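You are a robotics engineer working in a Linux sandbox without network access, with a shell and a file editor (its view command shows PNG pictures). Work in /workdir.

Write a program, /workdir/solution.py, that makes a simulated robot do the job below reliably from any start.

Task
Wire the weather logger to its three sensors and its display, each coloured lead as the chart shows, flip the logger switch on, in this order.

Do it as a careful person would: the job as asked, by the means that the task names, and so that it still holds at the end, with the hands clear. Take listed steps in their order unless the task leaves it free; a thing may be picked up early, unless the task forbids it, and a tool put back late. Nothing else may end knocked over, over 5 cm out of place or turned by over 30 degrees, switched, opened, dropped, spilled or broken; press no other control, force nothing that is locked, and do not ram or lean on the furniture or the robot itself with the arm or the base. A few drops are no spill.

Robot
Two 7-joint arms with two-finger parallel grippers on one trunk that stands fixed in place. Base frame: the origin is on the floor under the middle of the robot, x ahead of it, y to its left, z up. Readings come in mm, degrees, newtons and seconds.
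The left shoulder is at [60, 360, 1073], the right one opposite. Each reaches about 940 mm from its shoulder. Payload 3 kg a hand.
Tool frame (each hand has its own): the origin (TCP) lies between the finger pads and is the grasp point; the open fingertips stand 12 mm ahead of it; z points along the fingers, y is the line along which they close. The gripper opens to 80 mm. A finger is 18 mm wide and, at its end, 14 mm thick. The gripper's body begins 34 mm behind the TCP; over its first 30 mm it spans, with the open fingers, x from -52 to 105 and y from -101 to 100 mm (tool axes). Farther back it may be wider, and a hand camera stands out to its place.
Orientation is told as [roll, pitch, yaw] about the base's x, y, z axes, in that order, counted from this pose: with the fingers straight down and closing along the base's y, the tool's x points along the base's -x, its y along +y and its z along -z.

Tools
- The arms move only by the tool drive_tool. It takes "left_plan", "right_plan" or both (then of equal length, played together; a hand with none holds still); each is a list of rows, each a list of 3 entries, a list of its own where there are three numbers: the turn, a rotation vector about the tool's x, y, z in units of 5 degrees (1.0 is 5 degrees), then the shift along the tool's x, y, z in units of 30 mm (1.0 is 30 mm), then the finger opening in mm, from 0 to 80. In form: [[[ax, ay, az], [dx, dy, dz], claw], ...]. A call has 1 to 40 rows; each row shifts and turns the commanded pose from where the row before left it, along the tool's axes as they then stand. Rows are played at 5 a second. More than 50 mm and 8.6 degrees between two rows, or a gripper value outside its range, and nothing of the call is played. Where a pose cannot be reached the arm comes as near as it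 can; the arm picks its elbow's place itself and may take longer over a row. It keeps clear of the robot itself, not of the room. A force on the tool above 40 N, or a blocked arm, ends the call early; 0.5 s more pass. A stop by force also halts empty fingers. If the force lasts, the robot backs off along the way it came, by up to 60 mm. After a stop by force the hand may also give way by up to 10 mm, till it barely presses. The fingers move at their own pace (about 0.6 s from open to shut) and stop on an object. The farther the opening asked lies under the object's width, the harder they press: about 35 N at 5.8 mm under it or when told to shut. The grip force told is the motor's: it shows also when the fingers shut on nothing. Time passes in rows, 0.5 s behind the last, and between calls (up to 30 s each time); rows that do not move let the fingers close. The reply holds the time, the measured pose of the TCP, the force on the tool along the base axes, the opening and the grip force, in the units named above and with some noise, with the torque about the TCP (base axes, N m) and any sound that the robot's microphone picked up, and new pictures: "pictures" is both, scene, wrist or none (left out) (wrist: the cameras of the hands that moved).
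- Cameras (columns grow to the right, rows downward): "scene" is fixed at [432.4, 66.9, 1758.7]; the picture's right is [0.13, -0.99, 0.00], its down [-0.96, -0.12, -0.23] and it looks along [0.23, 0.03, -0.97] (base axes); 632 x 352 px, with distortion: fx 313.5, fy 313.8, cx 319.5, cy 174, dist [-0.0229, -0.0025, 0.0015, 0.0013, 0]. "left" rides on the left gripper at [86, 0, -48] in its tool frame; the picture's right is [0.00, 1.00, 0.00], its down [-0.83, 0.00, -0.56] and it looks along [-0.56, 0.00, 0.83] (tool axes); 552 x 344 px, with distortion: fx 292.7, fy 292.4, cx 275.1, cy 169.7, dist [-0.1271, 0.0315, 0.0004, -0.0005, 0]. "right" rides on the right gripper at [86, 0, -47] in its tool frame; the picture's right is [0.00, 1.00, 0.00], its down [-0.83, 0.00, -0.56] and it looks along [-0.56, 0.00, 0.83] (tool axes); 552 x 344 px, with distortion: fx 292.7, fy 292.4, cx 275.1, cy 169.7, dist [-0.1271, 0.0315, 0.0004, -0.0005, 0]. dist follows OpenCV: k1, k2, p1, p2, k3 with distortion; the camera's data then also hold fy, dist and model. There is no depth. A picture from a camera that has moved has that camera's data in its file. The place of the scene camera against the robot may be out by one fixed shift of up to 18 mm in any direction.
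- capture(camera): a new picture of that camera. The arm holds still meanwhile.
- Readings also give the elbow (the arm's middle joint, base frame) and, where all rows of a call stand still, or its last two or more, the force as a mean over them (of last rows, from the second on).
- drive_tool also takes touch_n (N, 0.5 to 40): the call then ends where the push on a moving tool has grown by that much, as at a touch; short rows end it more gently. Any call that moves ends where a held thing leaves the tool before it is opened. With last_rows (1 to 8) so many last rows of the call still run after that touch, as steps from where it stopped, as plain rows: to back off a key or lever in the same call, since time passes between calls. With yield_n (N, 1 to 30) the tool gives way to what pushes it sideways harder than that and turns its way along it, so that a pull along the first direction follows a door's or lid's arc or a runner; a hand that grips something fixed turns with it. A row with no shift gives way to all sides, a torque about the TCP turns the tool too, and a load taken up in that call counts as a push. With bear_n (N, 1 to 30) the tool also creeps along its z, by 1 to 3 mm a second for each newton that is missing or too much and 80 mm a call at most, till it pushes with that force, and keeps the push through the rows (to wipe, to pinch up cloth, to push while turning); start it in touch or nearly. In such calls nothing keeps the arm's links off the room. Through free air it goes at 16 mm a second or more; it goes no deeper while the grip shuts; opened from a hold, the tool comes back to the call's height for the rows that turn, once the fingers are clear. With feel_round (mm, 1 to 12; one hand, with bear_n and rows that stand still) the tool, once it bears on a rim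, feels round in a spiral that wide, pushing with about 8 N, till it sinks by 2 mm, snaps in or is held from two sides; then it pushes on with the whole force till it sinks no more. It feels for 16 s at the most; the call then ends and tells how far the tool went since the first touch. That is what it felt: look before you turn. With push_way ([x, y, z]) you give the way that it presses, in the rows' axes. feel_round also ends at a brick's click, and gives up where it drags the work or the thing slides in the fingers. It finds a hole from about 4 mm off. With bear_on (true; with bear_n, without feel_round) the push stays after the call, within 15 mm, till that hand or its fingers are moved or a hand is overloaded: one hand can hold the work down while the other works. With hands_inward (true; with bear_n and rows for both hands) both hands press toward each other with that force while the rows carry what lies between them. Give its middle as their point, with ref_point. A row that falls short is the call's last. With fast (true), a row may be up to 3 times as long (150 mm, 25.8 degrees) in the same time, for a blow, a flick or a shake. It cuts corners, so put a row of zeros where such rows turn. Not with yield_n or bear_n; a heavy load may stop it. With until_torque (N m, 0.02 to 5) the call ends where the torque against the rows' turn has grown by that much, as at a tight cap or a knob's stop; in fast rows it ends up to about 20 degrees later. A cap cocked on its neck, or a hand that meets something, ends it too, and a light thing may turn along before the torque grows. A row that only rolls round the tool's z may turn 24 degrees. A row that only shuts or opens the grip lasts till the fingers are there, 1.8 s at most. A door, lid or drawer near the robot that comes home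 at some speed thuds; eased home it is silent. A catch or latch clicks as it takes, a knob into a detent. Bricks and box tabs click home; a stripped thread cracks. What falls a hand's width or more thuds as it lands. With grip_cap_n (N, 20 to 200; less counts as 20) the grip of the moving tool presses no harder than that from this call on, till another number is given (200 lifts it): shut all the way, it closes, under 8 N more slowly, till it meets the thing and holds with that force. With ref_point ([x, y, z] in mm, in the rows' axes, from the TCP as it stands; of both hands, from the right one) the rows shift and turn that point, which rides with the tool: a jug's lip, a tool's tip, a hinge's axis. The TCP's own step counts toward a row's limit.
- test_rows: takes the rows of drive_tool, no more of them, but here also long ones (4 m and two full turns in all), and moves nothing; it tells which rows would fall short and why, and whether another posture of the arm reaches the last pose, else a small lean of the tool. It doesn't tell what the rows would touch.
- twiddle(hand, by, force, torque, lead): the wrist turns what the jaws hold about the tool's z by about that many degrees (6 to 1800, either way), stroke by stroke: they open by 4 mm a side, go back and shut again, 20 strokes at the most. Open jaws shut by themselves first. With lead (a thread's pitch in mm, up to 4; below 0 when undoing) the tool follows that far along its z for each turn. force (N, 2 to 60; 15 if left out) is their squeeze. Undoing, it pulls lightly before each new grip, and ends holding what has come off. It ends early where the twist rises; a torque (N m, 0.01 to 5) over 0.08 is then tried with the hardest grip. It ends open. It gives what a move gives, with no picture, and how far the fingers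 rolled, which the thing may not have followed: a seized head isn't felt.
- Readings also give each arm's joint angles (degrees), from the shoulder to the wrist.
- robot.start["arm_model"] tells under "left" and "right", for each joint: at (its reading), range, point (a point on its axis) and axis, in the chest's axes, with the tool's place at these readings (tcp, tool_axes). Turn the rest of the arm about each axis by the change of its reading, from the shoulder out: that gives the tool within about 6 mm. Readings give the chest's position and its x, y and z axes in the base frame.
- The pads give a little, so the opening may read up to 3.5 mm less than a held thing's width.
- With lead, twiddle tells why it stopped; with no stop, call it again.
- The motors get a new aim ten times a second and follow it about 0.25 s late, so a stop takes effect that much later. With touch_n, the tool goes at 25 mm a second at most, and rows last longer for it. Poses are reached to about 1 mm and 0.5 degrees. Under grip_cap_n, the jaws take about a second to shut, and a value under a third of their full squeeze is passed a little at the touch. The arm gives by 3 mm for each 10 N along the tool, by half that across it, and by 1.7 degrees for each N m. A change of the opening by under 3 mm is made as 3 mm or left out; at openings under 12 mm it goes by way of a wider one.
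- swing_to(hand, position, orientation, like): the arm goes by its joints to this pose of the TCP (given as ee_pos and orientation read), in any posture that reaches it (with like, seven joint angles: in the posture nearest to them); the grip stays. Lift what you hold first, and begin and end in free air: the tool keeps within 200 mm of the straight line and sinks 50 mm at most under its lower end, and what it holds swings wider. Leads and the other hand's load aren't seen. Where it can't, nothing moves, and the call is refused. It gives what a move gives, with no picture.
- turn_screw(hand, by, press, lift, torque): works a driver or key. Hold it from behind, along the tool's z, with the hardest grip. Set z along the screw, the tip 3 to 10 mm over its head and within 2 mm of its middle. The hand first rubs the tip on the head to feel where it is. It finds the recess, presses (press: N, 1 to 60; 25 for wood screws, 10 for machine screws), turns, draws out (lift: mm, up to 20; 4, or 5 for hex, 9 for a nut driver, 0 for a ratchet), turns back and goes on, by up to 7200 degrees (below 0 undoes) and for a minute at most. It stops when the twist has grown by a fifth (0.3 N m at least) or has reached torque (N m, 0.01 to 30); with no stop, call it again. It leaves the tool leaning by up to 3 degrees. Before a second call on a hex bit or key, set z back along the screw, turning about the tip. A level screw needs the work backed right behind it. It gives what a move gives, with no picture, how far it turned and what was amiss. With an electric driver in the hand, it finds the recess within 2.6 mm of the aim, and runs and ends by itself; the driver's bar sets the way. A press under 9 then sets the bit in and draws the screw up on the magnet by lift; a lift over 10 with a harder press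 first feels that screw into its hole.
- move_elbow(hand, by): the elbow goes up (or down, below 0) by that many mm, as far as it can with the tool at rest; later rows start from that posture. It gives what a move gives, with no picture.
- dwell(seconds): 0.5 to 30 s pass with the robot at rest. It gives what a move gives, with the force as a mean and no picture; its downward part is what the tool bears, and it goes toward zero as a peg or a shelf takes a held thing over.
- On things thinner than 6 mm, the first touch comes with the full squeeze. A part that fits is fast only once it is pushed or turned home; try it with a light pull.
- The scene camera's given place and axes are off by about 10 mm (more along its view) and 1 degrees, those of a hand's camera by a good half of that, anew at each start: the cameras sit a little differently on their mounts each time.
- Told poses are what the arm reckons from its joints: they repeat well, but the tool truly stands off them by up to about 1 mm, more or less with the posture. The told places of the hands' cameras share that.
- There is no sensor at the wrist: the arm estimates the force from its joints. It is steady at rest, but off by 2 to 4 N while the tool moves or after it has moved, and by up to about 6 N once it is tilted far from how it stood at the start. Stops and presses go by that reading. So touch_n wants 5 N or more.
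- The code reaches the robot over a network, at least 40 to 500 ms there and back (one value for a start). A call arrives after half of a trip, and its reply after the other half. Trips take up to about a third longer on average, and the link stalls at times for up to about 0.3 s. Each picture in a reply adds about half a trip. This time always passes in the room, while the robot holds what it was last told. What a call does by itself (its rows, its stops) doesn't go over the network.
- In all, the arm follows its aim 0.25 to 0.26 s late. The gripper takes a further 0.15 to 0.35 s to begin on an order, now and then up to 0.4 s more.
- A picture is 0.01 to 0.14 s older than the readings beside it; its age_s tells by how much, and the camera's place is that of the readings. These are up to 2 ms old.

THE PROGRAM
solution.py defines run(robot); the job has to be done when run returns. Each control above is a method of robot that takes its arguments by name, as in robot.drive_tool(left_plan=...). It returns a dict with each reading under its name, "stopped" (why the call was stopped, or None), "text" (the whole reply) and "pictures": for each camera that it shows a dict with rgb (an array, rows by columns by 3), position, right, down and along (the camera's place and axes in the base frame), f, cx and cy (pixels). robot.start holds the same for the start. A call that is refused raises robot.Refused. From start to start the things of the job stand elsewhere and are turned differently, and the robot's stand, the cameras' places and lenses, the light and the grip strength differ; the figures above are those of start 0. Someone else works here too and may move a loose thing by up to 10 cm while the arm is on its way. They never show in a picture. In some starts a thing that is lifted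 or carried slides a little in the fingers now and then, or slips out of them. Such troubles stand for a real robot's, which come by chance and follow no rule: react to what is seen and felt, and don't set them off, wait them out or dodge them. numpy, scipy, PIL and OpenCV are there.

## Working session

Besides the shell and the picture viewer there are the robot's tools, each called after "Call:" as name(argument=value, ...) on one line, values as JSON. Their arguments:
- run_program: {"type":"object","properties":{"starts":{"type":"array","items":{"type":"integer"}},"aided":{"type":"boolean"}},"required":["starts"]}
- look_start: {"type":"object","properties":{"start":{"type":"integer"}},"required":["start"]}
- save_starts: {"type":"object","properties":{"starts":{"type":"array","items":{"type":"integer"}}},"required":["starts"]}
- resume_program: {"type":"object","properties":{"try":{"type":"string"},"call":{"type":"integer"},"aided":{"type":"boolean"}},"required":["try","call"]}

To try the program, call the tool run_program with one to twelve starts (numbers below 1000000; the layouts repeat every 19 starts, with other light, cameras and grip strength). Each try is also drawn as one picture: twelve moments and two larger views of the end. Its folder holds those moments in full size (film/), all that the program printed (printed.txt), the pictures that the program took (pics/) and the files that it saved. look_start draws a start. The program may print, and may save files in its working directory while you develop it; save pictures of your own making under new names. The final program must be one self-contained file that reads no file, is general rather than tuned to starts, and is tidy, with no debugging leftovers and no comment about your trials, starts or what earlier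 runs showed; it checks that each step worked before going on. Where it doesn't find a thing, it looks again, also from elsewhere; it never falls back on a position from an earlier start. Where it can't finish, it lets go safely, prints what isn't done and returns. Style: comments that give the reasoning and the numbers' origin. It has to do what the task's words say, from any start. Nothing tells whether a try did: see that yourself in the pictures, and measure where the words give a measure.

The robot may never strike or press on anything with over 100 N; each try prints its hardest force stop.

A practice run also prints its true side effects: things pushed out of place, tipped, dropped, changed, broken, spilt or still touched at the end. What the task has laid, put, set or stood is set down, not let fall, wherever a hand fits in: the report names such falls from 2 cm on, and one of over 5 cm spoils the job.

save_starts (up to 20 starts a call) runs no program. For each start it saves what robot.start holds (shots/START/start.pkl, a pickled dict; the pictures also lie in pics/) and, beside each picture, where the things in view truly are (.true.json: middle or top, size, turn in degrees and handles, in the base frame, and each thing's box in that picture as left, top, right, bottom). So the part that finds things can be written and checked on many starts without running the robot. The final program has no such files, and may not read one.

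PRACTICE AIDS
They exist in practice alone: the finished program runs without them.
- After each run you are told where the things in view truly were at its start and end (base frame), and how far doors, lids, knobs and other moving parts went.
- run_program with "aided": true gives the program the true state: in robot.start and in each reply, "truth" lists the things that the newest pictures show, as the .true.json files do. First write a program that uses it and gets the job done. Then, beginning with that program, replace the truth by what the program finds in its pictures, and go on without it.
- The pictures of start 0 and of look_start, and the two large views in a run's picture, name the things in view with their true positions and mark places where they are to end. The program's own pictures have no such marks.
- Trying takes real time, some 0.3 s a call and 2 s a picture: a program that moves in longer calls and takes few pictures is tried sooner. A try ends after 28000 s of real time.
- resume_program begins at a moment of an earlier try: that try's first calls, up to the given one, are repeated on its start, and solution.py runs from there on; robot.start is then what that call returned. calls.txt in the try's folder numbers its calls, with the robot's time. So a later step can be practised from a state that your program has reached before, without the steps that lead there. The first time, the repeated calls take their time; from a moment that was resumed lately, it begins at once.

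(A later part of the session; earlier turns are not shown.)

```bash
cd /workdir && cat dev/p/a_head.py dev/p/b_robot.py dev/p/c_colour.py
```

```text
"""Wire the weather logger to its sensors and its display, then switch it on.

1. Find the logger, read the chart, and calibrate both hand cameras on the sockets and pads.
2. Lay the leads out in lanes, clear of the devices and of the loops that wired leads will make.
3. Take each plug, feel it into its socket and push it home: sensors first, then the display.
4. Check all eight plugs, slide the switch to ON and move the hands away.

Units are mm, degrees and newtons. Places are in the bench frame: its origin is on the table under
the middle of the logger's front, x points into the devices, y along their row to the left, z up.
A hand pose is (x, y, z, lean, heading): the hand leans back from the heading that it points along.
Sizes of the hand, the plugs and the devices were measured in hand-camera pictures.
"""
from collections import namedtuple
from contextlib import contextmanager
from itertools import product

import cv2
import numpy as np
from scipy import ndimage
from scipy.optimize import least_squares
from scipy.spatial import KDTree
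from scipy.spatial.transform import Rotation
from scipy.special import erf, expit

# A plug is a coloured box with a metal nose in front and a tapered boot behind.
# hole is the half width and half height of its socket, or the radius of a round one.
Kind = namedtuple('Kind', 'width height nose hole')
KINDS = {'blue': Kind(14, 12, 13, (6.35, 4.4)), 'yellow': Kind(14, 12, 13, (6.35, 4.4)),
         'red': Kind(12, 12, 14, (1.9,)), 'green': Kind(16, 10, 9, (6.5, 2.65))}
BODY = 26.0
BOOT, BOOT_RADII = 10.0, (4.0, 2.6)
CORD_RADIUS = 2.0
LEAD_SPAN = 400.0       # between the plug bodies of a lead that lies nearly straight

PORTS_Y = (75.0, 25.0, -25.0, -75.0)            # the logger's sockets, left to right
DEVICES_Y = (232.0, 150.0, -150.0, -232.0)      # wind, rain, temperature, display
ROW_END = 270.0
SOCKET_Z = 45.0
SOCKET_RIM = 0.95
BOX_TOP = 75.0                                  # height of the logger and of the devices' boxes
KNOB_OFF = np.array([27.0, -42.5, 85.0])        # middle of the switch's knob, a 16 mm cube
KNOB_TRAVEL = 22.0                              # to the right, where the lid reads ON

OPEN = 80.0
SIDES = {'left': 1, 'right': -1}


class Trouble(Exception):
    """A step did not work; the message says which."""


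# ---------------------------------------------------------------- geometry

def transform(axes, origin):
    matrix = np.eye(4)
    matrix[:3, :3], matrix[:3, 3] = axes, origin
    return matrix


def apply(matrix, points):
    return np.asarray(points, float) @ matrix[:3, :3].T + matrix[:3, 3]


def turn(order, angles):
    return Rotation.from_euler(order, angles, degrees=True).as_matrix()


FINGERS_DOWN = np.diag([-1.0, 1.0, -1.0])


def tool_matrix(pose):
    return transform(turn('yz', [-pose[3], pose[4]]) @ FINGERS_DOWN, pose[:3])


def orientation_of(tool):
    return Rotation.from_matrix(tool[:3, :3] @ FINGERS_DOWN).as_euler('xyz', degrees=True)


def direction(heading):
    return np.array([np.cos(np.radians(heading)), np.sin(np.radians(heading))])


def heading_of(vector):
    return np.degrees(np.arctan2(vector[1], vector[0]))


def wrapped(angle):
    return (angle + 180.0) % 360.0 - 180.0


def shifted(pose, x=0.0, y=0.0, z=0.0):
    return np.asarray(pose, float) + [x, y, z, 0.0, 0.0]


def grid(xs, ys, zs):
    """All combinations as an array of points; an axis with one value is dropped."""
    return np.stack(np.meshgrid(xs, ys, zs, indexing='ij'), -1).squeeze()


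# ---------------------------------------------------------------- arms and cameras

FAST, CARRY, SLOW = 36.0, 16.0, 4.0     # mm a row, at five rows a second
SWING = 7.0                             # degrees a row; 8.6 are allowed
ELBOW_UP = [0, -15, 0, 130, 0, 75, 0]   # joint angles of an arm that reaches straight ahead
GUARD_N = 15.0                          # well over the 2 to 4 N by which the force reading wanders


class View:
    """A hand camera's picture, placed by the current calibration."""

    def __init__(self, arm, picture):
        self.arm, self.raw, self.opening = arm, picture['rgb'], arm.opening
        self.tool_in_base = arm.rig.frame @ arm.tool
        self.lens = np.array([[picture['f'], 0, picture['cx']],
                              [0, picture.get('fy', picture['f']), picture['cy']], [0, 0, 1]])
        self.distortion = np.array(picture.get('dist', np.zeros(5)), float)

    @property
    def rgb(self):
        return np.float32(self.raw / self.arm.tint)

    @property
    def tool(self):
        return np.linalg.inv(self.arm.rig.frame) @ self.tool_in_base

    @property
    def camera(self):
        return self.tool @ self.arm.mount

    def project(self, points):
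        seen = apply(np.linalg.inv(self.camera), points)
        depth = np.maximum(seen[..., 2], 1.0)
        x, y = np.clip(seen[..., 0] / depth, -3, 3), np.clip(seen[..., 1] / depth, -3, 3)
        k1, k2, p1, p2, k3 = self.distortion
        r2 = x * x + y * y
        radial = 1 + r2 * (k1 + r2 * (k2 + r2 * k3))
        bent = np.stack([x * radial + 2 * p1 * x * y + p2 * (r2 + 2 * x * x),
                         y * radial + 2 * p2 * x * y + p1 * (r2 + 2 * y * y)], -1)
        return bent * np.diag(self.lens)[:2] + self.lens[:2, 2]

    def ray(self, pixel):
        flat = cv2.undistortPoints(np.array([[pixel]], float), self.lens, self.distortion)[0, 0]
        ray = self.camera[:3, :3] @ [*flat, 1.0]
        return ray / np.linalg.norm(ray)

    def sample(self, points, image=None):
        """The picture (or an image made from it) at a grid of points; NaN outside it."""
        image = np.float32(self.rgb if image is None else image)
        return cv2.remap(image, np.float32(self.project(points)), None, cv2.INTER_LINEAR,
                         borderValue=(np.nan,) * 4)


def camera_matrix(picture):
    axes = np.array([picture['right'], picture['down'], picture['along']], float).T
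    return transform(Rotation.from_matrix(axes).as_matrix(), picture['position'])


class Arm:
    """One arm with its hand and camera."""

    def __init__(self, rig, side):
        self.rig, self.side, self.sign = rig, side, SIDES[side]
        self.claw, self.tint = OPEN, np.ones(3)
        picture = rig.reply['pictures'].get(side) or self.picture()
        self.told_mount = np.linalg.inv(self.tool) @ camera_matrix(picture)
        self.mount = self.told_mount

    @property
    def tool(self):
        reply = self.rig.reply
        axes = turn('xyz', reply[self.side + '_orientation']) @ FINGERS_DOWN
        return np.linalg.inv(self.rig.frame) @ transform(axes, reply[self.side + '_ee_pos'])

    @property
    def pose(self):
        tool = self.tool
        _, pitch, yaw = orientation_of(tool)
        return np.array([*tool[:3, 3], -pitch, yaw])

    @property
    def opening(self):
        return self.rig.reply[self.side + '_opening']

    @property
    def force(self):
        return self.rig.frame[:3, :3].T @ self.rig.reply[self.side + '_ft_force']

    def picture(self):
        return self.rig.robot.capture(camera=self.side)['pictures'][self.side]

    def look(self):
        return View(self, self.picture())

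    def rows(self, poses, pace=FAST, swing=SWING):
        """Rows that lead from where the hand stands through the poses."""
        rows, before = [], self.tool
        for pose in steps([self.pose, *poses], pace, swing):
            after = tool_matrix(pose)
            step = np.linalg.inv(before) @ after
            twist = Rotation.from_matrix(step[:3, :3]).as_rotvec(degrees=True)
            rows.append([(twist / 5).tolist(), (step[:3, 3] / 30).tolist(), self.claw])
            before = after
        return rows

    def still(self, count):
        return [[[0, 0, 0], [0, 0, 0], self.claw]] * count

    def reaches(self, poses):
        plan = {self.side + '_plan': self.rows(poses, pace=300, swing=50)}
        return 'fall short' not in self.rig.robot.test_rows(**plan)['text']

    def is_at(self, pose):
        off = self.pose - pose
        return np.linalg.norm(off[:3]) < 3.0 and np.abs(off[3:]).max() < 3.0

    def move(self, *poses, pace=FAST, **options):
        """Go through the poses; tells whether the last was reached."""
        self.rig.drive({self: self.rows(poses, pace)}, **options)
        return not self.rig.reply['stopped'] and self.is_at(poses[-1])

    def settle(self, pose, within=0.3):
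        """Creep onto a pose: a single move lands up to 1 mm off, and full corrections overshoot."""
        for _ in range(4):
            off = pose - self.pose
            if np.linalg.norm(off[:3]) < within:
                break
            self.move(self.pose + 0.7 * off)

    def push(self, *poses, force):
        """Press slowly through poses, then take the load off: the arm gives, so its aim has run ahead of it."""
        self.move(*poses, pace=1.5, touch_n=force)
        if not self.rig.reply['stopped']:
            self.move(2 * self.pose - poses[-1], pace=SLOW)

    def elbow_is_up(self):
        return np.abs(np.subtract(self.rig.reply[self.side + '_joint angles'], ELBOW_UP)).max() < 40

    def swing(self, pose):
        """Go to a pose in free air by the joints, and end with the elbow up."""
        tool = self.rig.frame @ tool_matrix(pose)
        self.rig.reply = self.rig.robot.swing_to(hand=self.side, position=tool[:3, 3].tolist(),
                                                 orientation=orientation_of(tool).tolist(), like=ELBOW_UP)

    def grip(self, opening):
        self.claw = float(opening)
        self.rig.drive({self: self.still(2)})
        return self.opening


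def steps(poses, pace, swing=SWING):
    """Poses along straight legs, at most pace mm and swing degrees apart."""
    result = []
    for start, end in zip(poses, poses[1:]):
        leg = np.asarray(end, float) - start
        count = int(np.ceil(max(np.linalg.norm(leg[:3]) / pace, np.linalg.norm(leg[3:]) / swing, 1)))
        result += [start + leg * (i + 1) / count for i in range(count)]
    return result


class Rig:
    """The robot, its newest readings, the place of the bench frame and how far the job has come."""

    def __init__(self, robot):
        self.robot, self.reply, self.frame = robot, robot.start, np.eye(4)
        self.arms = self.left, self.right = Arm(self, 'left'), Arm(self, 'right')
        self.wired = set()      # plugs seen to be home
        self.failed = []        # pairs of a plug and a hold that did not work on it
        self.snaps = 0          # how often a plug was heard to snap home

    def drive(self, plans, **options):
        """Play the arms' rows together, 40 to a call, and a still row for the arms to come to rest."""
        length = max(map(len, plans.values())) + 1
        plans = {arm.side + '_plan': rows + arm.still(length - len(rows)) for arm, rows in plans.items()}
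        for first in range(0, length, 40):
            part = {name: rows[first:first + 40] for name, rows in plans.items()}
            self.reply = self.robot.drive_tool(**part, **options)
            self.snaps += 'snap' in str(self.reply.get('heard'))
            if self.reply['stopped']:
                break

    def move_both(self, left_pose, right_pose):
        self.drive({self.left: self.left.rows([left_pose]), self.right: self.right.rows([right_pose])})

    def look_both(self, x, y, z, lean, toe_in=0.0, apart=270.0):
        """A picture from each hand. The hands are 205 mm wide, so 270 mm apart they are clear."""
        self.move_both((x, y + apart / 2, z, lean, -toe_in), (x, y - apart / 2, z, lean, toe_in))
        return [arm.look() for arm in self.arms]


# ---------------------------------------------------------------- colours

# Hue (degrees), its tolerance and the least saturation, which is about 0.12 under that of a plug
# in glare. The wood has a hue near 35 and a saturation under 0.4.
HUES = {'red': (0, 14, 0.35), 'yellow': (48, 11, 0.5), 'green': (135, 35, 0.3), 'blue': (224, 18, 0.4),
        'knob': (23, 11, 0.6), 'logger': (215, 22, 0.25),
        'green cord': (128, 47, 0.23), 'blue cord': (228, 22, 0.2)}     # half blurred into the wood


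def colour_mask(rgb, name, saturation=None):
    hue, tolerance, usual = HUES[name]
    saturation = saturation or usual
    hsv = cv2.cvtColor(np.nan_to_num(np.float32(rgb)) / 255, cv2.COLOR_RGB2HSV)
    return ((np.abs(wrapped(hsv[..., 0] - hue)) < tolerance) & (hsv[..., 1] > saturation)
            & (hsv[..., 1] * hsv[..., 2] > 0.08))


def lead_mask(rgb, colour):
    """A lead with its thin cord. Pale patches count only where they join the full colour."""
    mask = colour_mask(rgb, colour)
    if colour + ' cord' in HUES:
        mask = ndimage.binary_propagation(mask, np.ones((3, 3)), mask=mask | colour_mask(rgb, colour + ' cord'))
    return mask & np.any(blobs(mask, 30), 0)        # where red and green cross, specks of yellow show


def blobs(mask, least):
    """The connected parts of a mask that have at least so many cells, largest first."""
    labels, _ = ndimage.label(mask, np.ones((3, 3)))
    sizes = np.bincount(labels.ravel())[1:]
    return [labels == i + 1 for i in np.argsort(-sizes) if sizes[i] >= least]
```

```bash
cd /workdir && cat dev/p/d_bench.py dev/p/e_space.py dev/p/f_leads.py
```

```text
# ---------------------------------------------------------------- finding and calibrating the bench

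# The lower outer corner of a pad's camera-side face in the tool frame; y counts from the pad's inner face.
PAD_CORNER = np.array([9.0, 9.3, 10.0])
# A known point, on the bench or on the hand, and the pixel at which a view shows it.
Mark = namedtuple('Mark', 'view point pixel on_hand')


def knob_pixel(view):
    """The switch's knob is the orange patch with the logger's blue round it."""
    logger = colour_mask(view.rgb, 'logger')
    for blob in blobs(ndimage.binary_opening(colour_mask(view.rgb, 'knob')), 30)[:12]:
        ring = ndimage.binary_dilation(blob, iterations=8) & ~ndimage.binary_dilation(blob, iterations=2)
        if logger[ring].mean() > 0.35:
            return np.argwhere(blob).mean(0)[::-1]
    return None


def find_logger(rig):
    """Put the bench frame roughly in place, by the knob as both hands see it from high up."""
    rig.frame = np.eye(4)
    for x, y, lean in ((450, 0, 10), (500, 120, 10), (500, -120, 10), (420, 0, -15), (520, 0, 25)):
        views = rig.look_both(x, y, 1070, lean, apart=340)
        pixels = [knob_pixel(view) for view in views]
        if any(pixel is None for pixel in pixels):
            continue
        across = [np.eye(3) - np.outer(v.ray(p), v.ray(p)) for v, p in zip(views, pixels)]
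        eyes = [view.camera[:3, 3] for view in views]
        knob = np.linalg.solve(sum(across), sum(a @ eye for a, eye in zip(across, eyes)))
        if np.linalg.norm(across[0] @ (knob - eyes[0])) < 15:
            rig.frame = transform(np.eye(3), knob - KNOB_OFF)
            return
    raise Trouble('the logger was not found')


def chart_sheet(view):
    """The space behind the devices, face on: rows count upward, columns to the right.

    Most of it is the chart's white paper, which also gives the camera's colour cast.
    """
    points = grid([220], np.arange(300, -300, -1.0), np.arange(200, 520.0)).transpose(1, 0, 2)
    paper = np.nanmedian(view.sample(points[:, 100:-100], view.raw), (0, 1))
    view.arm.tint = paper / paper.mean()
    return view.sample(points)


def chart_orders(sheet):
    """The leads' colours from left to right at the devices and at the logger, or None.

    The chart stands behind the devices and shows them as they stand: each coloured line runs
    from a device at the top down to a port of the logger.
    """
    masks = {}
    for colour in KINDS:
        parts = blobs(colour_mask(sheet, colour, saturation=0.25), 120)     # thin lines blur pale
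        if not parts:
            return None
        masks[colour] = np.any(parts, 0)
    # The logger is drawn in blue too, so the other three lines tell where the lines end.
    heights = [np.flatnonzero(mask.any(1)) for colour, mask in masks.items() if colour != 'blue']
    low, high = int(np.median([h[0] for h in heights])), int(np.median([h[-1] for h in heights]))
    orders = []
    for band in (slice(high - 25, high - 8), slice(low + 20, low + 30)):
        columns = {colour: np.nonzero(mask[band])[1] for colour, mask in masks.items()}
        if any(len(c) < 15 or c.std() > 10 for c in columns.values()):
            return None
        orders.append(sorted(columns, key=lambda colour: np.median(columns[colour])))
    return orders


def read_chart(rig):
    """For each colour, the nominal places of its device's socket and of its port."""
    readings = []
    for x, z, lean in ((-150, 430, 35), (-190, 450, 35), (-120, 460, 30), (-160, 390, 45)):
        for view in rig.look_both(x, 0, z, lean, toe_in=15, apart=290):
            orders = chart_orders(chart_sheet(view))
            if orders and orders in readings:       # two pictures have to agree
                devices, ports = orders
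                return {colour: np.array([[0, y, SOCKET_Z], [0, PORTS_Y[ports.index(colour)], SOCKET_Z]])
                        for colour, y in zip(devices, DEVICES_Y)}
            readings.append(orders)
    raise Trouble('the chart could not be read')


def socket_shapes(hole, y, z, blur):
    """A socket's opening and the opening with its rim, as soft masks."""
    def shape(grown):
        if len(hole) == 1:
            return 0.5 + 0.5 * erf((hole[0] + grown - np.hypot(y, z)) / blur)
        return ((1 + erf((hole[0] + grown - np.abs(y)) / blur))
                * (1 + erf((hole[1] + grown - np.abs(z)) / blur)) / 4)
    return shape(0.0), shape(SOCKET_RIM)


def socket_scores(view, place, hole, reach, cell):
    """For a socket at each offset within reach of a place: the share of the patch that it explains."""
    half = np.round((np.array([hole[0], hole[-1]]) + 4.0) / cell).astype(int)
    span = half + int(round(reach / cell))
    patch = view.sample(place + grid([0], *(np.arange(-n, n + 1) * cell for n in span)))
    y, z = np.meshgrid(*(np.arange(-n, n + 1) * cell for n in half), indexing='ij')
    shapes = [np.ones(y.size)] + [s.ravel() for s in socket_shapes(hole, y, z, 0.7)]
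    mean, *kernels = np.float32(np.linalg.qr(np.array(shapes).T)[0].T.reshape(3, *y.shape))

    def match(image, kernel):
        return cv2.matchTemplate(np.float32(image), np.ascontiguousarray(kernel), cv2.TM_CCORR)

    hidden = match(np.isnan(patch[..., 0]), np.ones_like(mean)) > 0.5
    planes = np.nan_to_num(patch - 100).transpose(2, 0, 1)
    explained = sum(match(plane, kernel) ** 2 for plane in planes for kernel in kernels)
    total = sum(match(plane ** 2, np.ones_like(mean)) - match(plane, mean) ** 2 for plane in planes)
    return np.where(hidden, 0.0, explained / (total + 20.0 * y.size))     # 20: plain patches score nothing


def find_socket(view, place, hole, reach):
    """Where on its face the socket near a place shows, or None."""
    cell = 0.2
    scores = socket_scores(view, place, hole, reach, cell)
    best = np.array(np.unravel_index(scores.argmax(), scores.shape))
    if scores.max() < 0.55 or best.min() == 0 or best.max() == len(scores) - 1:
        return None
    return place + [0, *(best - len(scores) // 2) * cell]


def align_roughly(rig, views, sockets):
    """Shift the bench frame till the row of sockets lies on what the pictures show.

    Gives each picture's own remaining offset, as the cameras are not calibrated yet.
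    """
    cell, trials = 0.5, []
    for x in np.arange(-21, 22, 3.0):
        maps = [sum(ndimage.maximum_filter(socket_scores(view, place + [x, 0, 0], hole, 25, cell), 5) ** 2
                    for place, hole in sockets) for view in views]
        offsets = [[0, *(np.array(np.unravel_index(m.argmax(), m.shape)) - len(m) // 2) * cell] for m in maps]
        trials.append((sum(m.max() for m in maps), x, np.array(offsets)))
    _, x, offsets = max(trials, key=lambda trial: trial[0])
    common = np.median(offsets, 0)
    rig.frame = rig.frame @ transform(np.eye(3), common + [x, 0, 0])
    return offsets - common


def pad_corners(view):
    """Marks for the corners of both pads, which are dark against finger and table."""
    cell, marks = 0.1, []
    offsets = np.arange(-320, 321) * cell       # 22 mm to search in, and 10 mm for the edges' length
    for side in (1, -1):
        corner = (PAD_CORNER + [0, view.opening / 2, 0]) * [1, side, 1]
        grey = view.sample(apply(view.tool, corner + grid([0], side * offsets, offsets))).mean(-1)
        grey = np.nan_to_num(grey, nan=np.nanmedian(grey))
        # Steps in brightness across the outer edge and across the lower edge, each averaged
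        # over the length of its edge that lies next to the corner.
        outward = np.roll(ndimage.uniform_filter1d(ndimage.gaussian_filter1d(grey, 4, 0, order=1), 90, 1), 55, 1)
        downward = np.roll(ndimage.uniform_filter1d(ndimage.gaussian_filter1d(grey, 4, 1, order=1), 60, 0), 40, 0)
        inside = np.roll(ndimage.uniform_filter(grey, (60, 90)), (40, 55), (0, 1))
        scores = (np.minimum(outward, downward) / (inside + 10))[100:-100, 100:-100]
        i, j = np.add(np.unravel_index(scores.argmax(), scores.shape), 100)
        i, j = i - 6 + outward[i - 6:i + 7, j].argmax(), j - 6 + downward[i, j - 6:j + 7].argmax()
        if scores.max() > 0.02:
            seen = apply(view.tool, corner + [0, side * offsets[i], offsets[j]])
            marks.append(Mark(view, corner, view.project(seen), True))
    return marks


def miss(mark):
    """By how many pixels the calibration misses a mark."""
    return mark.view.project(apply(mark.view.tool, mark.point) if mark.on_hand else mark.point) - mark.pixel


def adjust(rig, marks):
    """Fit the bench frame and both cameras' mounts to the sockets and pads seen."""
    frame = rig.frame

    def misfit(values):
        rig.frame = frame @ transform(turn('z', values[3]), values[:3])
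        for arm, change in zip(rig.arms, values[4:].reshape(2, 6)):
            arm.mount = arm.told_mount @ transform(turn('xyz', change[3:]), change[:3])
        # The mounts are told to about 6 mm and 0.6 degrees; sockets are sighted to 0.4 px, pads to half that.
        return np.concatenate([miss(mark) / (0.2 if mark.on_hand else 0.4) for mark in marks]
                              + [values[4:] / np.tile([6, 6, 6, 0.6, 0.6, 0.6], 2)])

    misfit(least_squares(misfit, np.zeros(16), loss='soft_l1', f_scale=1.7).x)


def calibrate(rig, wiring):
    """Place the bench frame and the hand cameras to about half a millimetre."""
    sockets = [(place, KINDS[colour].hole) for colour, places in wiring.items() for place in places]
    views = []
    for nudge in (0, 20, -20):
        for x, y, z in ((-150, 0, 160), (-100, 130, 125), (-100, -130, 125)):
            views += rig.look_both(x - abs(nudge), y + nudge, z, 22)
        offsets = align_roughly(rig, views, sockets)
        # The pads show best against the bare near part of the table.
        pad_views = [view for x, y in ((-330, 40), (-350, 70)) for view in rig.look_both(x + nudge, y, 100, -22)]
        for reach in (5.0, 3.5, 2.5):       # each fit tells better where to look
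            found = [(view, place, find_socket(view, place + offset, hole, reach))
                     for view, offset in zip(views, offsets) for place, hole in sockets]
            marks = [Mark(view, place, view.project(seen), False) for view, place, seen in found if seen is not None]
            marks += [mark for view in pad_views for mark in pad_corners(view)]
            adjust(rig, marks)
            offsets[:] = 0
        good = [mark for mark in marks if np.linalg.norm(miss(mark)) < 1.2]
        if len(good) > 0.85 * len(marks) and all(
                sum(mark.view.arm is arm and mark.on_hand == on_hand for mark in good) >= least
                for arm in rig.arms for on_hand, least in ((False, 8), (True, 3))):
            adjust(rig, good)
            return
    raise Trouble('the sockets could not be measured')


# ---------------------------------------------------------------- what is in the hand's way

# An upright box: its lower and upper bounds, grown sideways by a radius (which makes cylinders).
Solid = namedtuple('Solid', 'low high radius')


def column(x, y, radius, bottom, top):
    return Solid((x, y, bottom), (x, y, top), radius)


FIXTURES = [
    Solid((0, -103, 0), (110, 103, BOX_TOP), 0),                            # logger
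    *(Solid((0, y - 34, 0), (68, y + 34, BOX_TOP), 0) for y in DEVICES_Y),
    *(Solid((-24, y - 11, 0), (0, y + 11, 4), 0) for y in (0, *DEVICES_Y)),  # screw tabs
    column(34, DEVICES_Y[0], 8, 0, 155), column(34, DEVICES_Y[0], 48, 155, 182),  # wind mast and cups
    column(34, DEVICES_Y[1], 33, 0, 146),                                   # rain funnel
    column(34, DEVICES_Y[2], 32, 0, 133),                                   # radiation shield
    Solid((22, DEVICES_Y[3] - 40, 0), (40, DEVICES_Y[3] + 40, 163), 0),     # display
    Solid((165, -260, 0), (300, 260, 600), 0),                              # chart
]
ABOVE_ALL = 225.0       # a TCP height at which the hand clears every device by 25 mm


def finger_boxes(opening):
    """Bounds in the tool frame of each finger's tip and of its thicker root."""
    return [((-9, side * opening / 2, back), (9, side * (opening / 2 + thick), front))
            for side in (1, -1) for thick, back, front in ((14, -6, 12), (27, -34, -6))]


HAND_BOXES = [((-20, -103, -60), (20, 103, -34)), ((-31, -103, -110), (31, 103, -60)),  # body
              ((-52, -16, -81), (-31, 16, -46)),                                        # box on its front
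              ((70, -16, -95), (96, 16, -51)), ((96, -16, -95), (108, 16, -69)),        # camera
              ((-45, -97, -200), (45, 45, -110))]                                       # wrist


def clearance(poses, opening, solids=()):
    """The least gap that the hand leaves to the fixtures and to more solids on its way through poses."""
    hand = np.concatenate([
        grid(*(np.linspace(a, b, int(abs(b - a) / 16) + 2) for a, b in zip(*box))).reshape(-1, 3)
        for box in HAND_BOXES + finger_boxes(opening)])
    points = np.concatenate([apply(tool_matrix(pose), hand) for pose in [poses[0], *steps(poses, 12.0)]])
    least = np.inf
    for low, high, radius in [*FIXTURES, *solids]:
        out = np.maximum(np.maximum(low - points, points - high), 0)
        least = min(least, np.hypot(np.maximum(np.hypot(*out.T[:2]) - radius, 0), out[:, 2]).min())
    return least


# ---------------------------------------------------------------- seeing the leads

Plug = namedtuple('Plug', 'colour x y z heading')       # the middle of its body, and the way its nose points
TABLE = grid(np.arange(-440, 100.0), np.arange(-300, 900.0), [0])     # the work area in 1 mm cells
GOOD_OVERLAP = 0.68                     # true plugs reach 0.75 to 0.95


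def plug_matrix(plug):
    return transform(turn('z', plug.heading), plug[1:4])


def plug_solids(plug):
    spots = apply(plug_matrix(plug), grid([-12, 0, 10, 20], [0], [0]))
    return [column(x, y, 8, 0, z + 6) for x, y, z in spots]


def plug_parts(colour):
    """Corners in the plug's own frame of its body, its boot, the start of its cord, and its metal nose."""
    def ring(x, radius):
        return [(x, *radius * direction(angle)) for angle in range(0, 360, 45)]

    def box(rear, front, half_width, half_height):
        return list(product((rear, front), (-half_width, half_width), (-half_height, half_height)))

    kind, end = KINDS[colour], BODY / 2
    return [box(-end, end, kind.width / 2, kind.height / 2),
            ring(-end, BOOT_RADII[0]) + ring(-end - BOOT, BOOT_RADII[1]),
            ring(-end, CORD_RADIUS) + ring(-end - BOOT - 12, CORD_RADIUS),
            box(end, end + kind.nose, kind.hole[0], kind.hole[-1])]


def outline(view, corners):
    pixels = view.project(corners)
    return pixels[cv2.convexHull(np.float32(pixels), returnPoints=False)[:, 0]]


def covered(view, shapes):
    """The pixels that convex shapes, each given by its corners, cover."""
    mask = np.zeros(view.raw.shape[:2], np.uint8)
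    for corners in shapes:
        cv2.fillConvexPoly(mask, np.int32(np.round(outline(view, corners))), 1)
    return mask > 0


def fingers_in(view):
    shapes = [apply(view.tool, list(product(*zip(*box)))) for box in finger_boxes(view.opening)]
    return ndimage.binary_dilation(covered(view, shapes), iterations=2)


def depth_inside(polygon, pixels):
    """How far each pixel lies inside a convex polygon."""
    edges = np.roll(polygon, -1, 0) - polygon
    normals = edges[:, ::-1] * [-1, 1] / (np.linalg.norm(edges, axis=1, keepdims=True) + 1e-9)
    return (pixels @ normals.T - (polygon * normals).sum(1)).min(1)


def fit_plug(view, plug):
    """Shift and turn a plug till its outline covers its colour; gives the overlap (0 to 1) and the plug."""
    def moved(values):
        return plug._replace(x=values[0], y=values[1], heading=wrapped(values[2]))

    def cover(values):
        place = plug_matrix(moved(values))
        *parts, nose = [depth_inside(outline(view, apply(place, part)), pixels) for part in shapes]
        inside = np.max(parts, 0)
        if nose_in_front:
            inside = np.minimum(inside, -nose)
        return expit((inside + values[-1]) / soft)      # the last value takes up the mask's own bias

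    shapes, mask = plug_parts(plug.colour), np.float32(colour_mask(view.rgb, plug.colour))
    nose_in_front = apply(np.linalg.inv(plug_matrix(plug)), view.camera[:3, 3])[0] > BODY / 2
    hidden = np.any([fingers_in(view), *(colour_mask(view.rgb, c) for c in KINDS if c != plug.colour)], 0)
    values = np.array([plug.x, plug.y, plug.heading, 0.0])
    for soft, margin in ((2.0, 16), (0.6, 6)):          # in pixels: first a wide catch, then sharp
        near = covered(view, [apply(plug_matrix(moved(values)), part) for part in shapes[:2]])
        near = ndimage.binary_dilation(near, iterations=margin) & ~hidden
        if not near.any():
            return 0.0, plug
        pixels, seen = np.argwhere(near)[:, ::-1], ndimage.gaussian_filter(mask, 1.6 * soft)[near]
        values = least_squares(lambda v: np.append(cover(v) - seen, 2 * v[-1]), values, max_nfev=20).x
    model, seen = cover(values) > 0.5, seen > 0.5
    return (model & seen).sum() / ((model | seen).sum() + 1.0), moved(values)


def table_cells(view, mask, height):
    """The cells of the table over which, at some height, a picture's mask shows."""
    seen = view.sample(TABLE + [0, 0, height], mask & ~fingers_in(view)) > 0.5
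    past_the_row = np.minimum(TABLE[..., 1], view.camera[1, 3]) > ROW_END
    return seen & ((TABLE[..., 0] < -3) | past_the_row)


def find_plugs(view, colour):
    """The loose plugs of a colour that a view shows whole."""
    cells, found = table_cells(view, colour_mask(view.rgb, colour), 7), []
    # A disc of 9 mm fits into a plug's body, but not into the 4 mm cord.
    disc = cv2.getStructuringElement(cv2.MORPH_ELLIPSE, (9, 9))
    for blob in blobs(cv2.morphologyEx(np.uint8(cells), cv2.MORPH_OPEN, disc), 150)[:4]:
        middle = TABLE[blob].mean(0)
        axis = np.linalg.svd(TABLE[blob] - middle, full_matrices=False)[2][0]
        around = TABLE[cells] - middle
        beyond = around[np.abs(np.linalg.norm(around, axis=1) - 33) < 13]       # 20 to 46 mm out
        if (beyond @ axis).sum() > 0:                                           # the cord leaves at the rear
            axis = -axis
        overlap, plug = fit_plug(view, Plug(colour, *middle[:2], KINDS[colour].height / 2, heading_of(axis)))
        ends = view.sample(np.array([[middle + 30 * axis, middle - 30 * axis]]), fingers_in(view))
        in_a_socket = plug.x > -12 and plug.y < ROW_END and abs(plug.heading) < 45      # no room to lie so
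        if overlap > GOOD_OVERLAP and (ends == 0).all() and not in_a_socket:
            found.append(plug)
    return found


def lies_under(cells, colour):
    """Whether another lead lies over this one: it then shows in pieces, which the other one joins."""
    others = np.any([mask for other, mask in cells.items() if other != colour], 0)
    labels, _ = ndimage.label(cells[colour] | ndimage.binary_dilation(others, iterations=4), np.ones((3, 3)))
    groups = [labels[piece][0] for piece in blobs(cells[colour], 60)]
    return len(set(groups)) < len(groups)
```

```bash
cd /workdir && cat dev/p/g_handling.py
```

```text
# ---------------------------------------------------------------- getting about and looking over the table

REST = {'left': (-240, 500, 320, -15, 0), 'right': (-200, -370, 320, -15, 0)}
FREE_X = -135.0         # this far from the devices the hand has room to turn any way
# The loose plugs, the places that each lead covers, the leads that lie under another, and the plugs that are home.
Scene = namedtuple('Scene', 'plugs cords under wired')


def raised(pose, height=ABOVE_ALL):
    """A pose higher up and a little backward, as the sensors' heads overhang."""
    rise = max(0.0, height - pose[2])
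    return shifted(pose, *-0.15 * rise * direction(pose[4]), rise)


def leaning(pose, lean):
    return np.array([*pose[:3], lean, pose[4]])


def landing(pose):
    """The last 5 mm down to a pose, a row for each, so that the table is not met with a knock."""
    return [shifted(pose, z=z) for z in range(5, -1, -1)]


def rest(arm):
    """Take a hand up and out of the other's way, and leave its arm in the same posture each time."""
    pose = REST[arm.side]
    if not arm.is_at(pose) and not arm.move(raised(arm.pose), pose):
        # A swing frees a joint that is at its end, but it needs room round the hand.
        arm.move(shifted(arm.pose, x=FREE_X - 40 - arm.pose[0], z=20), touch_n=GUARD_N)
        arm.move(raised(arm.pose), touch_n=GUARD_N)
        if arm.pose[2] < 150 or np.linalg.norm(arm.force) > GUARD_N:
            raise Trouble(f'the {arm.side} hand cannot rise')
    if not (arm.is_at(pose) and arm.elbow_is_up()):
        arm.swing(pose)


def way_in(arm, poses, opening):
    """A way from rest to the first pose, after which the arm can follow the others; or None.

    Coming straight down near the shoulder may tip the elbow over, till a joint ends. The second
    way comes down farther out and then across, still above the leads.
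    """
    outside = np.array([FREE_X - 15, 0.75 * REST[arm.side][1], 110, -25, 0])
    for way in ([raised(poses[0]), poses[0]], [outside, poses[0]]):
        if clearance([arm.pose, *way], opening) > 6 and arm.reaches([*way, *poses[1:]]):
            return way
    return None


def travel(arm, way, opening):
    arm.claw = float(opening)
    if not arm.move(*way) and not arm.move(way[-1], touch_n=GUARD_N):
        raise Trouble(f'the {arm.side} hand did not get to its place')


def survey(rig, wanted):
    """Look over the table, from more places if fewer plugs show than wanted (a count for each colour)."""
    sightings, cords = [], {colour: np.zeros(TABLE.shape[:2], bool) for colour in KINDS}
    for x, left_y, right_y in ((-240, 500, 0), (-190, 330, -120), (-290, 680, 110)):
        views = []
        for arm, y in zip(rig.arms, (left_y, right_y)):
            travel(arm, [(x, y, *REST[arm.side][2:])], arm.claw)
            views.append(arm.look())
            rest(arm)
        for view, colour in product(views, KINDS):
            cords[colour] |= table_cells(view, lead_mask(view.rgb, colour), CORD_RADIUS)
            sightings += [(abs(plug.y - view.camera[1, 3]), plug) for plug in find_plugs(view, colour)]
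        plugs = []
        for _, plug in sorted(sightings):       # the view from nearest overhead counts
            if all(other.colour != plug.colour or apart(other, plug) > BODY for other in plugs):
                plugs.append(plug)
        if all(sum(plug.colour == colour for plug in plugs) >= count for colour, count in wanted.items()):
            break
    under = [colour for colour in KINDS if lies_under(cords, colour)]
    return Scene(plugs, {colour: TABLE[cells] for colour, cells in cords.items()}, under, list(rig.wired))


def apart(one, other):
    return np.hypot(one.x - other.x, one.y - other.y)


def plugs_of(scene, colour):
    """A lead's loose plugs from right to left."""
    return sorted((plug for plug in scene.plugs if plug.colour == colour), key=lambda plug: plug.y)


def other_cords(scene, colour):
    return np.concatenate([cells for other, cells in scene.cords.items() if other != colour])


def solids_round(scene, plug):
    """All plugs but this one, as things to keep the hand off."""
    others = [other for other in scene.plugs if other.colour != plug.colour or apart(other, plug) > BODY]
    return [solid for other in others + scene.wired for solid in plug_solids(other)]


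@contextmanager
def attempt(rig):
    """A step that may fail. Either way it ends with the hands empty and at rest, ready to look again."""
    try:
        yield
    except (Trouble, rig.robot.Refused) as trouble:
        print('Setback:', trouble)
        for arm in rig.arms:
            put_down(arm)
            if arm.pose[2] < ABOVE_ALL:     # gently, in case a cord has caught on a finger
                arm.move(raised(arm.pose), touch_n=GUARD_N)
    for arm in rig.arms:
        rest(arm)


@contextmanager
def trying(rig, plug, hold):
    """Note a hold that fails on a plug, so that another one is chosen while the plug lies there."""
    rig.failed.append((plug, hold))
    yield
    rig.failed.pop()


def untried(rig, plug, holds):
    failed = [hold for other, hold in rig.failed if other.colour == plug.colour and apart(other, plug) < 6]
    return [hold for hold in holds if hold not in failed]


# ---------------------------------------------------------------- moving plugs

# How the hand holds a plug: turned from its heading, leaning, with the TCP so far behind the body's
# middle, the fingertips so high above the table, and opened so much wider than it beforehand.
Grasp = namedtuple('Grasp', 'turn lean back gap slack')
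LOW = 2.0               # the table's height is known to 1.5 mm
# At 32 degrees the hand passes under the sensors' heads while its camera still clears the table;
# 8 mm back leaves the fingers clear of the device when the plug is home.
WIRING_GRASPS = [Grasp(0, 32, 8, LOW, slack) for slack in (12, 7)]
# Just to move a plug any hold will do; at 5.4 mm the fingertips stay above a cord that lies beside it.
MOVING_GRASPS = [Grasp(turn_by, lean, 0, gap, slack)
                 for gap, slack in ((LOW, 12), (5.4, 7)) for lean in (0, 30) for turn_by in (0, 180)]
# Last come holds at either end of the body, for a plug whose other end is hemmed in.
MOVING_GRASPS += [Grasp(turn_by, lean, back, LOW, 7) for turn_by, lean in ((0, 0), (180, 33)) for back in (-9, 9)]
# Lean, distance beyond the plug and height of the shut fingertips; the last passes over a screw tab.
RAKES = ((10, 13, 4.0), (24, 11, 4.0), (33, 7, 4.0), (33, 6, 6.6))
LIFT = 22.0             # enough to pass over another plug
# A place on a plug's route. The wrist turns best with the hand upright, so a route may ask for that.
Stop = namedtuple('Stop', 'x y heading lift upright', defaults=(LIFT, False))


def hand_pose(x, y, heading, grasp):
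    """Where the hand holds a plug that lies on the table."""
    lean = np.radians(grasp.lean)
    tip = 9 * np.sin(lean) + 12 * np.cos(lean)      # how far the fingers' lowest edge is under the TCP
    return np.array([*([x, y] - grasp.back * direction(heading)), grasp.gap + tip, grasp.lean,
                     wrapped(heading + grasp.turn)])


def hand_way(grasp, route):
    return [leaning(shifted(hand_pose(*stop[:3], grasp), z=stop.lift), 0 if stop.upright else grasp.lean)
            for stop in route]


def descent(plug, grasp):
    """The pose from which a plug is measured, a pose just over it, and the grasp itself.

    An upright hand measures best, which matters for wiring; a leaning one needs less room.
    """
    pose = hand_pose(plug.x, plug.y, plug.heading, grasp)
    upright = grasp in WIRING_GRASPS or grasp.lean == 0
    return [leaning(shifted(pose, z=80), 0) if upright else raised(pose, 95), shifted(pose, z=25), pose]


def has_room(scene, plug, grasp):
    """Whether the hand can come down on a plug without touching a fixture, a plug or a cord."""
    poses, opening = descent(plug, grasp), KINDS[plug.colour].width + grasp.slack
    along, across, _ = np.abs((other_cords(scene, plug.colour) - poses[-1][:3]) @ turn('z', plug.heading)).T
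    # Fingers that stay above the cords mind only one that runs over the plug itself.
    reach = opening / 2 + 15 if grasp.gap < 2 * CORD_RADIUS else 4
    if ((along < 11) & (across < reach)).sum() > 8:
        return False
    return clearance(poses, opening, solids_round(scene, plug)) > 3.0


def choose_grasp(arms, scene, plug, grasps, route):
    """The first arm, grasp and way in by which a plug can be taken along a route; or None."""
    for grasp in untried(arms[0].rig, plug, grasps):
        poses, opening = descent(plug, grasp) + hand_way(grasp, route), KINDS[plug.colour].width + grasp.slack
        headings = np.array(poses)[:, 4]
        wraps = np.abs(headings).max() > 170 or np.abs(np.diff(headings)).max() > 180
        if wraps or not has_room(scene, plug, grasp) or clearance(poses[2:], opening) < 2.0:
            continue
        for arm in arms:
            way = way_in(arm, poses, opening)
            if way:
                return arm, grasp, way
    return None


def measure(arm, plug):
    """A plug as it shows from close by. It may have been moved while the hand was on its way."""
    overlap, seen = fit_plug(arm.look(), plug)
    if overlap < GOOD_OVERLAP or apart(seen, plug) > 12 or abs(seen.heading - plug.heading) > 12:
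        raise Trouble(f'the {plug.colour} plug is not where it was')
    return seen


def check_held(arm, colour):
    """A plug held by its sides keeps the fingers 0.8 mm under its width apart."""
    if abs(arm.opening - (KINDS[colour].width - 0.8)) > 1.2:
        raise Trouble(f'the {colour} plug is not held by its sides (opening {arm.opening:.1f} mm)')


def pick(plug, arm, grasp, way):
    """Take hold of a plug; gives how much higher the hand stands than it was meant to."""
    opening = KINDS[plug.colour].width + grasp.slack
    with trying(arm.rig, plug, grasp):
        travel(arm, way, opening)
        _, over, pose = descent(measure(arm, plug), grasp)
        if not (clearance([arm.pose, over, pose], opening) > 1.0
                and arm.move(over, pace=CARRY) and arm.move(*landing(pose), touch_n=GUARD_N)):
            raise Trouble(f'no room for the fingers at the {plug.colour} plug')
        if grasp in WIRING_GRASPS:
            arm.settle(pose)
        arm.grip(0)
        check_held(arm, plug.colour)
    return arm.pose[2] - pose[2]


def carry(arm, colour, way, **options):
    for pose in way:
        arrived = arm.move(pose, pace=CARRY, **options)
        check_held(arm, colour)
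        if not arrived and not arm.move(pose, touch_n=GUARD_N):
            raise Trouble(f'the hand was stopped while carrying the {colour} plug')


def put_down(arm):
    """Lay down what the hand holds, if anything, away from the devices."""
    if arm.claw == 0 and arm.opening > 3:
        x, y, z, lean, heading = arm.pose
        if x > FREE_X and y < ROW_END and z > SOCKET_Z:
            arm.move((FREE_X + 15, y, z, lean, heading), touch_n=2 * GUARD_N)
        for share in (1, 0.5):      # near its shoulder the wrist doesn't bend far enough for the full lean
            low = hand_pose(*arm.pose[[0, 1, 4]], Grasp(0, share * lean, 0, LOW + 0.6, 0))
            if arm.move(*landing(low), touch_n=GUARD_N) or arm.rig.reply['stopped']:
                break
        arm.grip(arm.opening + 9)
        arm.move(shifted(arm.pose, z=30), pace=CARRY)


def shift_plug(rig, scene, plug, *route):
    """Lay a plug down in a free place at the end of a route; tells whether there was a way to."""
    route = [Stop(plug.x, plug.y, plug.heading), *route]
    there = plug._replace(x=route[-1].x, y=route[-1].y, heading=route[-1].heading)
    grasps = [grasp for grasp in MOVING_GRASPS if has_room(scene, there, grasp)]
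    choice = choose_grasp(rig.arms if plug.y + there.y > 0 else rig.arms[::-1], scene, plug, grasps, route)
    if choice:
        arm, grasp, _ = choice
        pick(plug, *choice)
        carry(arm, plug.colour, hand_way(grasp, route), touch_n=GUARD_N)    # the dragged cord may snag
        put_down(arm)
    return bool(choice)


def rake_way(plug, lean, beyond, gap):
    """Poses to look at a plug, to come down behind it, and to draw it out."""
    body, *_, nose = plug_parts(plug.colour)
    far_side = apply(plug_matrix(plug), body + nose)[:, 0].max()
    start = hand_pose(far_side + beyond, plug.y, 0, Grasp(0, lean, 0, gap, 0))
    end = hand_pose(FREE_X + 12, plug.y, 0, Grasp(0, 10, 0, 4.5, 0))
    return [np.array([-85, plug.y, 100, 0, 0]), shifted(start, x=-20, z=35), shifted(start, z=12), start, end]


def rake_plug(rig, scene, plug):
    """Draw a plug away from the devices with shut fingers; tells whether there was a way to.

    A hand that closes on a plug lying along the row stands out 103 mm toward the devices. Facing
    them it is slim, so it can reach behind the plug.
    """
    if plug.x < FREE_X + 10:
        return False
    for style, arm in product(untried(rig, plug, RAKES), rig.arms if plug.y > 0 else rig.arms[::-1]):
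        poses = rake_way(plug, *style)
        if clearance(poses, 0) < 2.5 or clearance(poses[2:4], 0, solids_round(scene, plug)) < 1:
            continue
        way = way_in(arm, poses, 0)
        if way:
            with trying(rig, plug, style):
                travel(arm, way, 0)
                _, near, *stroke = rake_way(measure(arm, plug), *style)
                if not (arm.move(near, pace=CARRY) and arm.move(*stroke, touch_n=GUARD_N)):
                    raise Trouble(f'the hand touched something at the {plug.colour} plug')
            arm.move(shifted(arm.pose, x=8, z=10))
            return True
    return False


def tow_plug(rig, scene, plug):
    """Move a plug that can't be taken by pulling on its lead's other plug; tells whether there was a way to."""
    other = max(plugs_of(scene, plug.colour), key=lambda other: apart(other, plug))
    if other == plug:
        return False
    straight = heading_of([other.x - plug.x, other.y - plug.y])
    # A plug in front of the devices is best drawn out aslant; elsewhere its lead keeps to its lane.
    for slant, by in product((35, 15, 0) if plug.y < ROW_END + 50 else (0, 10), (80, 45)):
        heading = wrapped(straight + np.sign(straight) * slant)
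        x, y = [plug.x, plug.y] + (LEAD_SPAN + by) * direction(heading)
        # Nearer to the robot the arm folds up; to the right the table ends, to the left the view.
        if x > -340 and -240 < y < 865 and shift_plug(rig, scene, other, Stop(x, y, heading)):
            return True
    return False


LANES_X = (-290.0, -220.0, -150.0, -80.0)       # 70 mm apart, which leaves room for the fingers
ASIDE_Y = ROW_END + 110.0                       # where the trailing plug of a lead laid aside ends


def touching(scene, colour):
    """The other leads that touch this one."""
    own = KDTree(scene.cords[colour])
    return [other for other, cells in scene.cords.items() if other != colour and (own.query(cells)[0] < 2.5).any()]


def pull_to_lane(rig, scene, plug, lane):
    """One step toward taking a plug to the far end of a lane; tells whether one was open."""
    # First past the other leads' left plugs, then into the lane early, as the trailing plug cuts corners.
    entry = [Stop(min(plug.x, lane), max(plug.y, ROW_END + 40), plug.heading),
             Stop(lane, max(plug.y, ASIDE_Y + 20), plug.heading)]
    if any(shift_plug(rig, scene, plug, *entry, Stop(lane, ASIDE_Y + LEAD_SPAN + more, 90)) for more in (0, -40, 45)):
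        return True
    # By the row's end only a hand that leans to the left fits, and it doesn't reach the lane's end.
    if ROW_END < plug.y < ASIDE_Y + 20 and shift_plug(rig, scene, plug, Stop(plug.x, ASIDE_Y + 50, plug.heading)):
        return True
    return rake_plug(rig, scene, plug)


def lay_aside(rig, scene, colour, lane):
    """One step toward pulling a lead out to the left; tells whether one was open."""
    plugs, middle = plugs_of(scene, colour), scene.cords[colour][:, 1].max() - LEAD_SPAN / 2
    leading = [plug for plug in plugs[::-1] if plug.y > middle]     # either plug of a lead bent double
    # The right plug would follow its cord and hook a lead that it crosses, unless it starts farther out.
    if leading and plugs[0].y < middle and plugs[0].x > lane + 30 and touching(scene, colour):
        if shift_plug(rig, scene, plugs[0], Stop(lane, plugs[0].y + 30, -110)):
            return True
    return any(pull_to_lane(rig, scene, plug, lane) for plug in leading)


def deal_lanes(scene):
    """A lane for each lead, in the order in which their left ends lie, the outermost first."""
    y = min(cells[:, 1].max() for cells in scene.cords.values()) - BODY / 2     # as far left as all leads reach
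    xs = {colour: cells[np.abs(cells[:, 1] - y).argsort()[:80], 0].mean() for colour, cells in scene.cords.items()}
    return dict(zip(sorted(xs, key=xs.get), LANES_X))


def loosen(rig, scene, colour):
    """Work on a lead's right end where its left plug can't be got at; tells whether there was a way to."""
    plugs = plugs_of(scene, colour)
    if len(plugs) == 1:     # the other one is hidden, at the far end of the cord
        x, y, _ = max(scene.cords[colour], key=lambda cell: abs(cell[1] - plugs[0].y))
        plugs.append(plugs[0]._replace(x=x, y=y))
    return bool(plugs) and (tow_plug(rig, scene, plugs[-1]) or rake_plug(rig, scene, plugs[0]))


def straighten(rig, scene, colour, lane):
    """Put a trailing plug that has cut the corner into its lane; tells whether it was moved."""
    end = Stop(lane, scene.cords[colour][:, 1].max() - BODY / 2 - LEAD_SPAN, -90)
    return any(abs(plug.x - lane) > 25 and plug.y < end.y + LEAD_SPAN / 2 and shift_plug(rig, scene, plug, end)
               for plug in plugs_of(scene, colour))


def pull_apart(rig, scene, colour, other, lanes):
    """Part a lead in its lane from another that it has taken along; tells whether there was a way to.

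    Leads that are twisted together follow each other. They have to part when the right hand holds
    one back while the left takes the other farther away than the two are long.
    """
    back = Stop(min(lanes[other], FREE_X - 15), ASIDE_Y - LEAD_SPAN - 110, -90)
    if not any(shift_plug(rig, scene, plug, back) for plug in plugs_of(scene, other)):
        return False
    for arm in rig.arms:
        rest(arm)
    scene = survey(rig, {colour: 2, other: 2})
    pulled, held = plugs_of(scene, colour), plugs_of(scene, other)
    if pulled and held and other in touching(scene, colour):
        choice = choose_grasp([rig.right], scene, held[0], MOVING_GRASPS, [])
        if choice:
            pick(held[0], *choice)
            pull_to_lane(rig, scene, pulled[-1], lanes[colour])
            put_down(rig.right)
    return True


def tidy_lanes(rig, scene, laid, lanes):
    """One step toward having each lead that is laid aside alone in its lane; tells whether one was taken."""
    return (any(straighten(rig, scene, colour, lanes[colour]) for colour in laid)
            or any(pull_apart(rig, scene, colour, other, lanes) for colour in laid for other in touching(scene, colour)))


def clear_front(rig):
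    """Lay the leads side by side on the bare table left of the devices.

    Where they lie at first, the loops of wired leads would lie over the others and trap them.
    """
    lanes = {}
    for step in range(32):
        with attempt(rig):
            scene = survey(rig, dict.fromkeys(KINDS, 2))
            if not all(len(cells) for cells in scene.cords.values()):
                raise Trouble('not all leads show')
            lanes = lanes or deal_lanes(scene)
            in_front = [colour for colour in lanes if (scene.cords[colour][:, 1] < ROW_END + 40).sum() > 150]
            laid = [colour for colour in lanes
                    if colour not in in_front and scene.cords[colour][:, 1].max() > ROW_END + LEAD_SPAN]
            # A lead pulled from under another would take that one along, so it goes later.
            waiting = sorted((colour for colour in lanes if colour not in laid), key=scene.under.count)
            if step < 20 and tidy_lanes(rig, scene, laid, lanes):       # the last steps are kept for the front
                continue
            if any(lay_aside(rig, scene, colour, lanes[colour]) for colour in waiting):
                continue
            if not in_front:
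                return
            if not any(loosen(rig, scene, colour) for colour in in_front):
                rig.failed.clear()
                raise Trouble('no way to move the leads in front of the devices')
    raise Trouble('the leads could not be laid aside')
```

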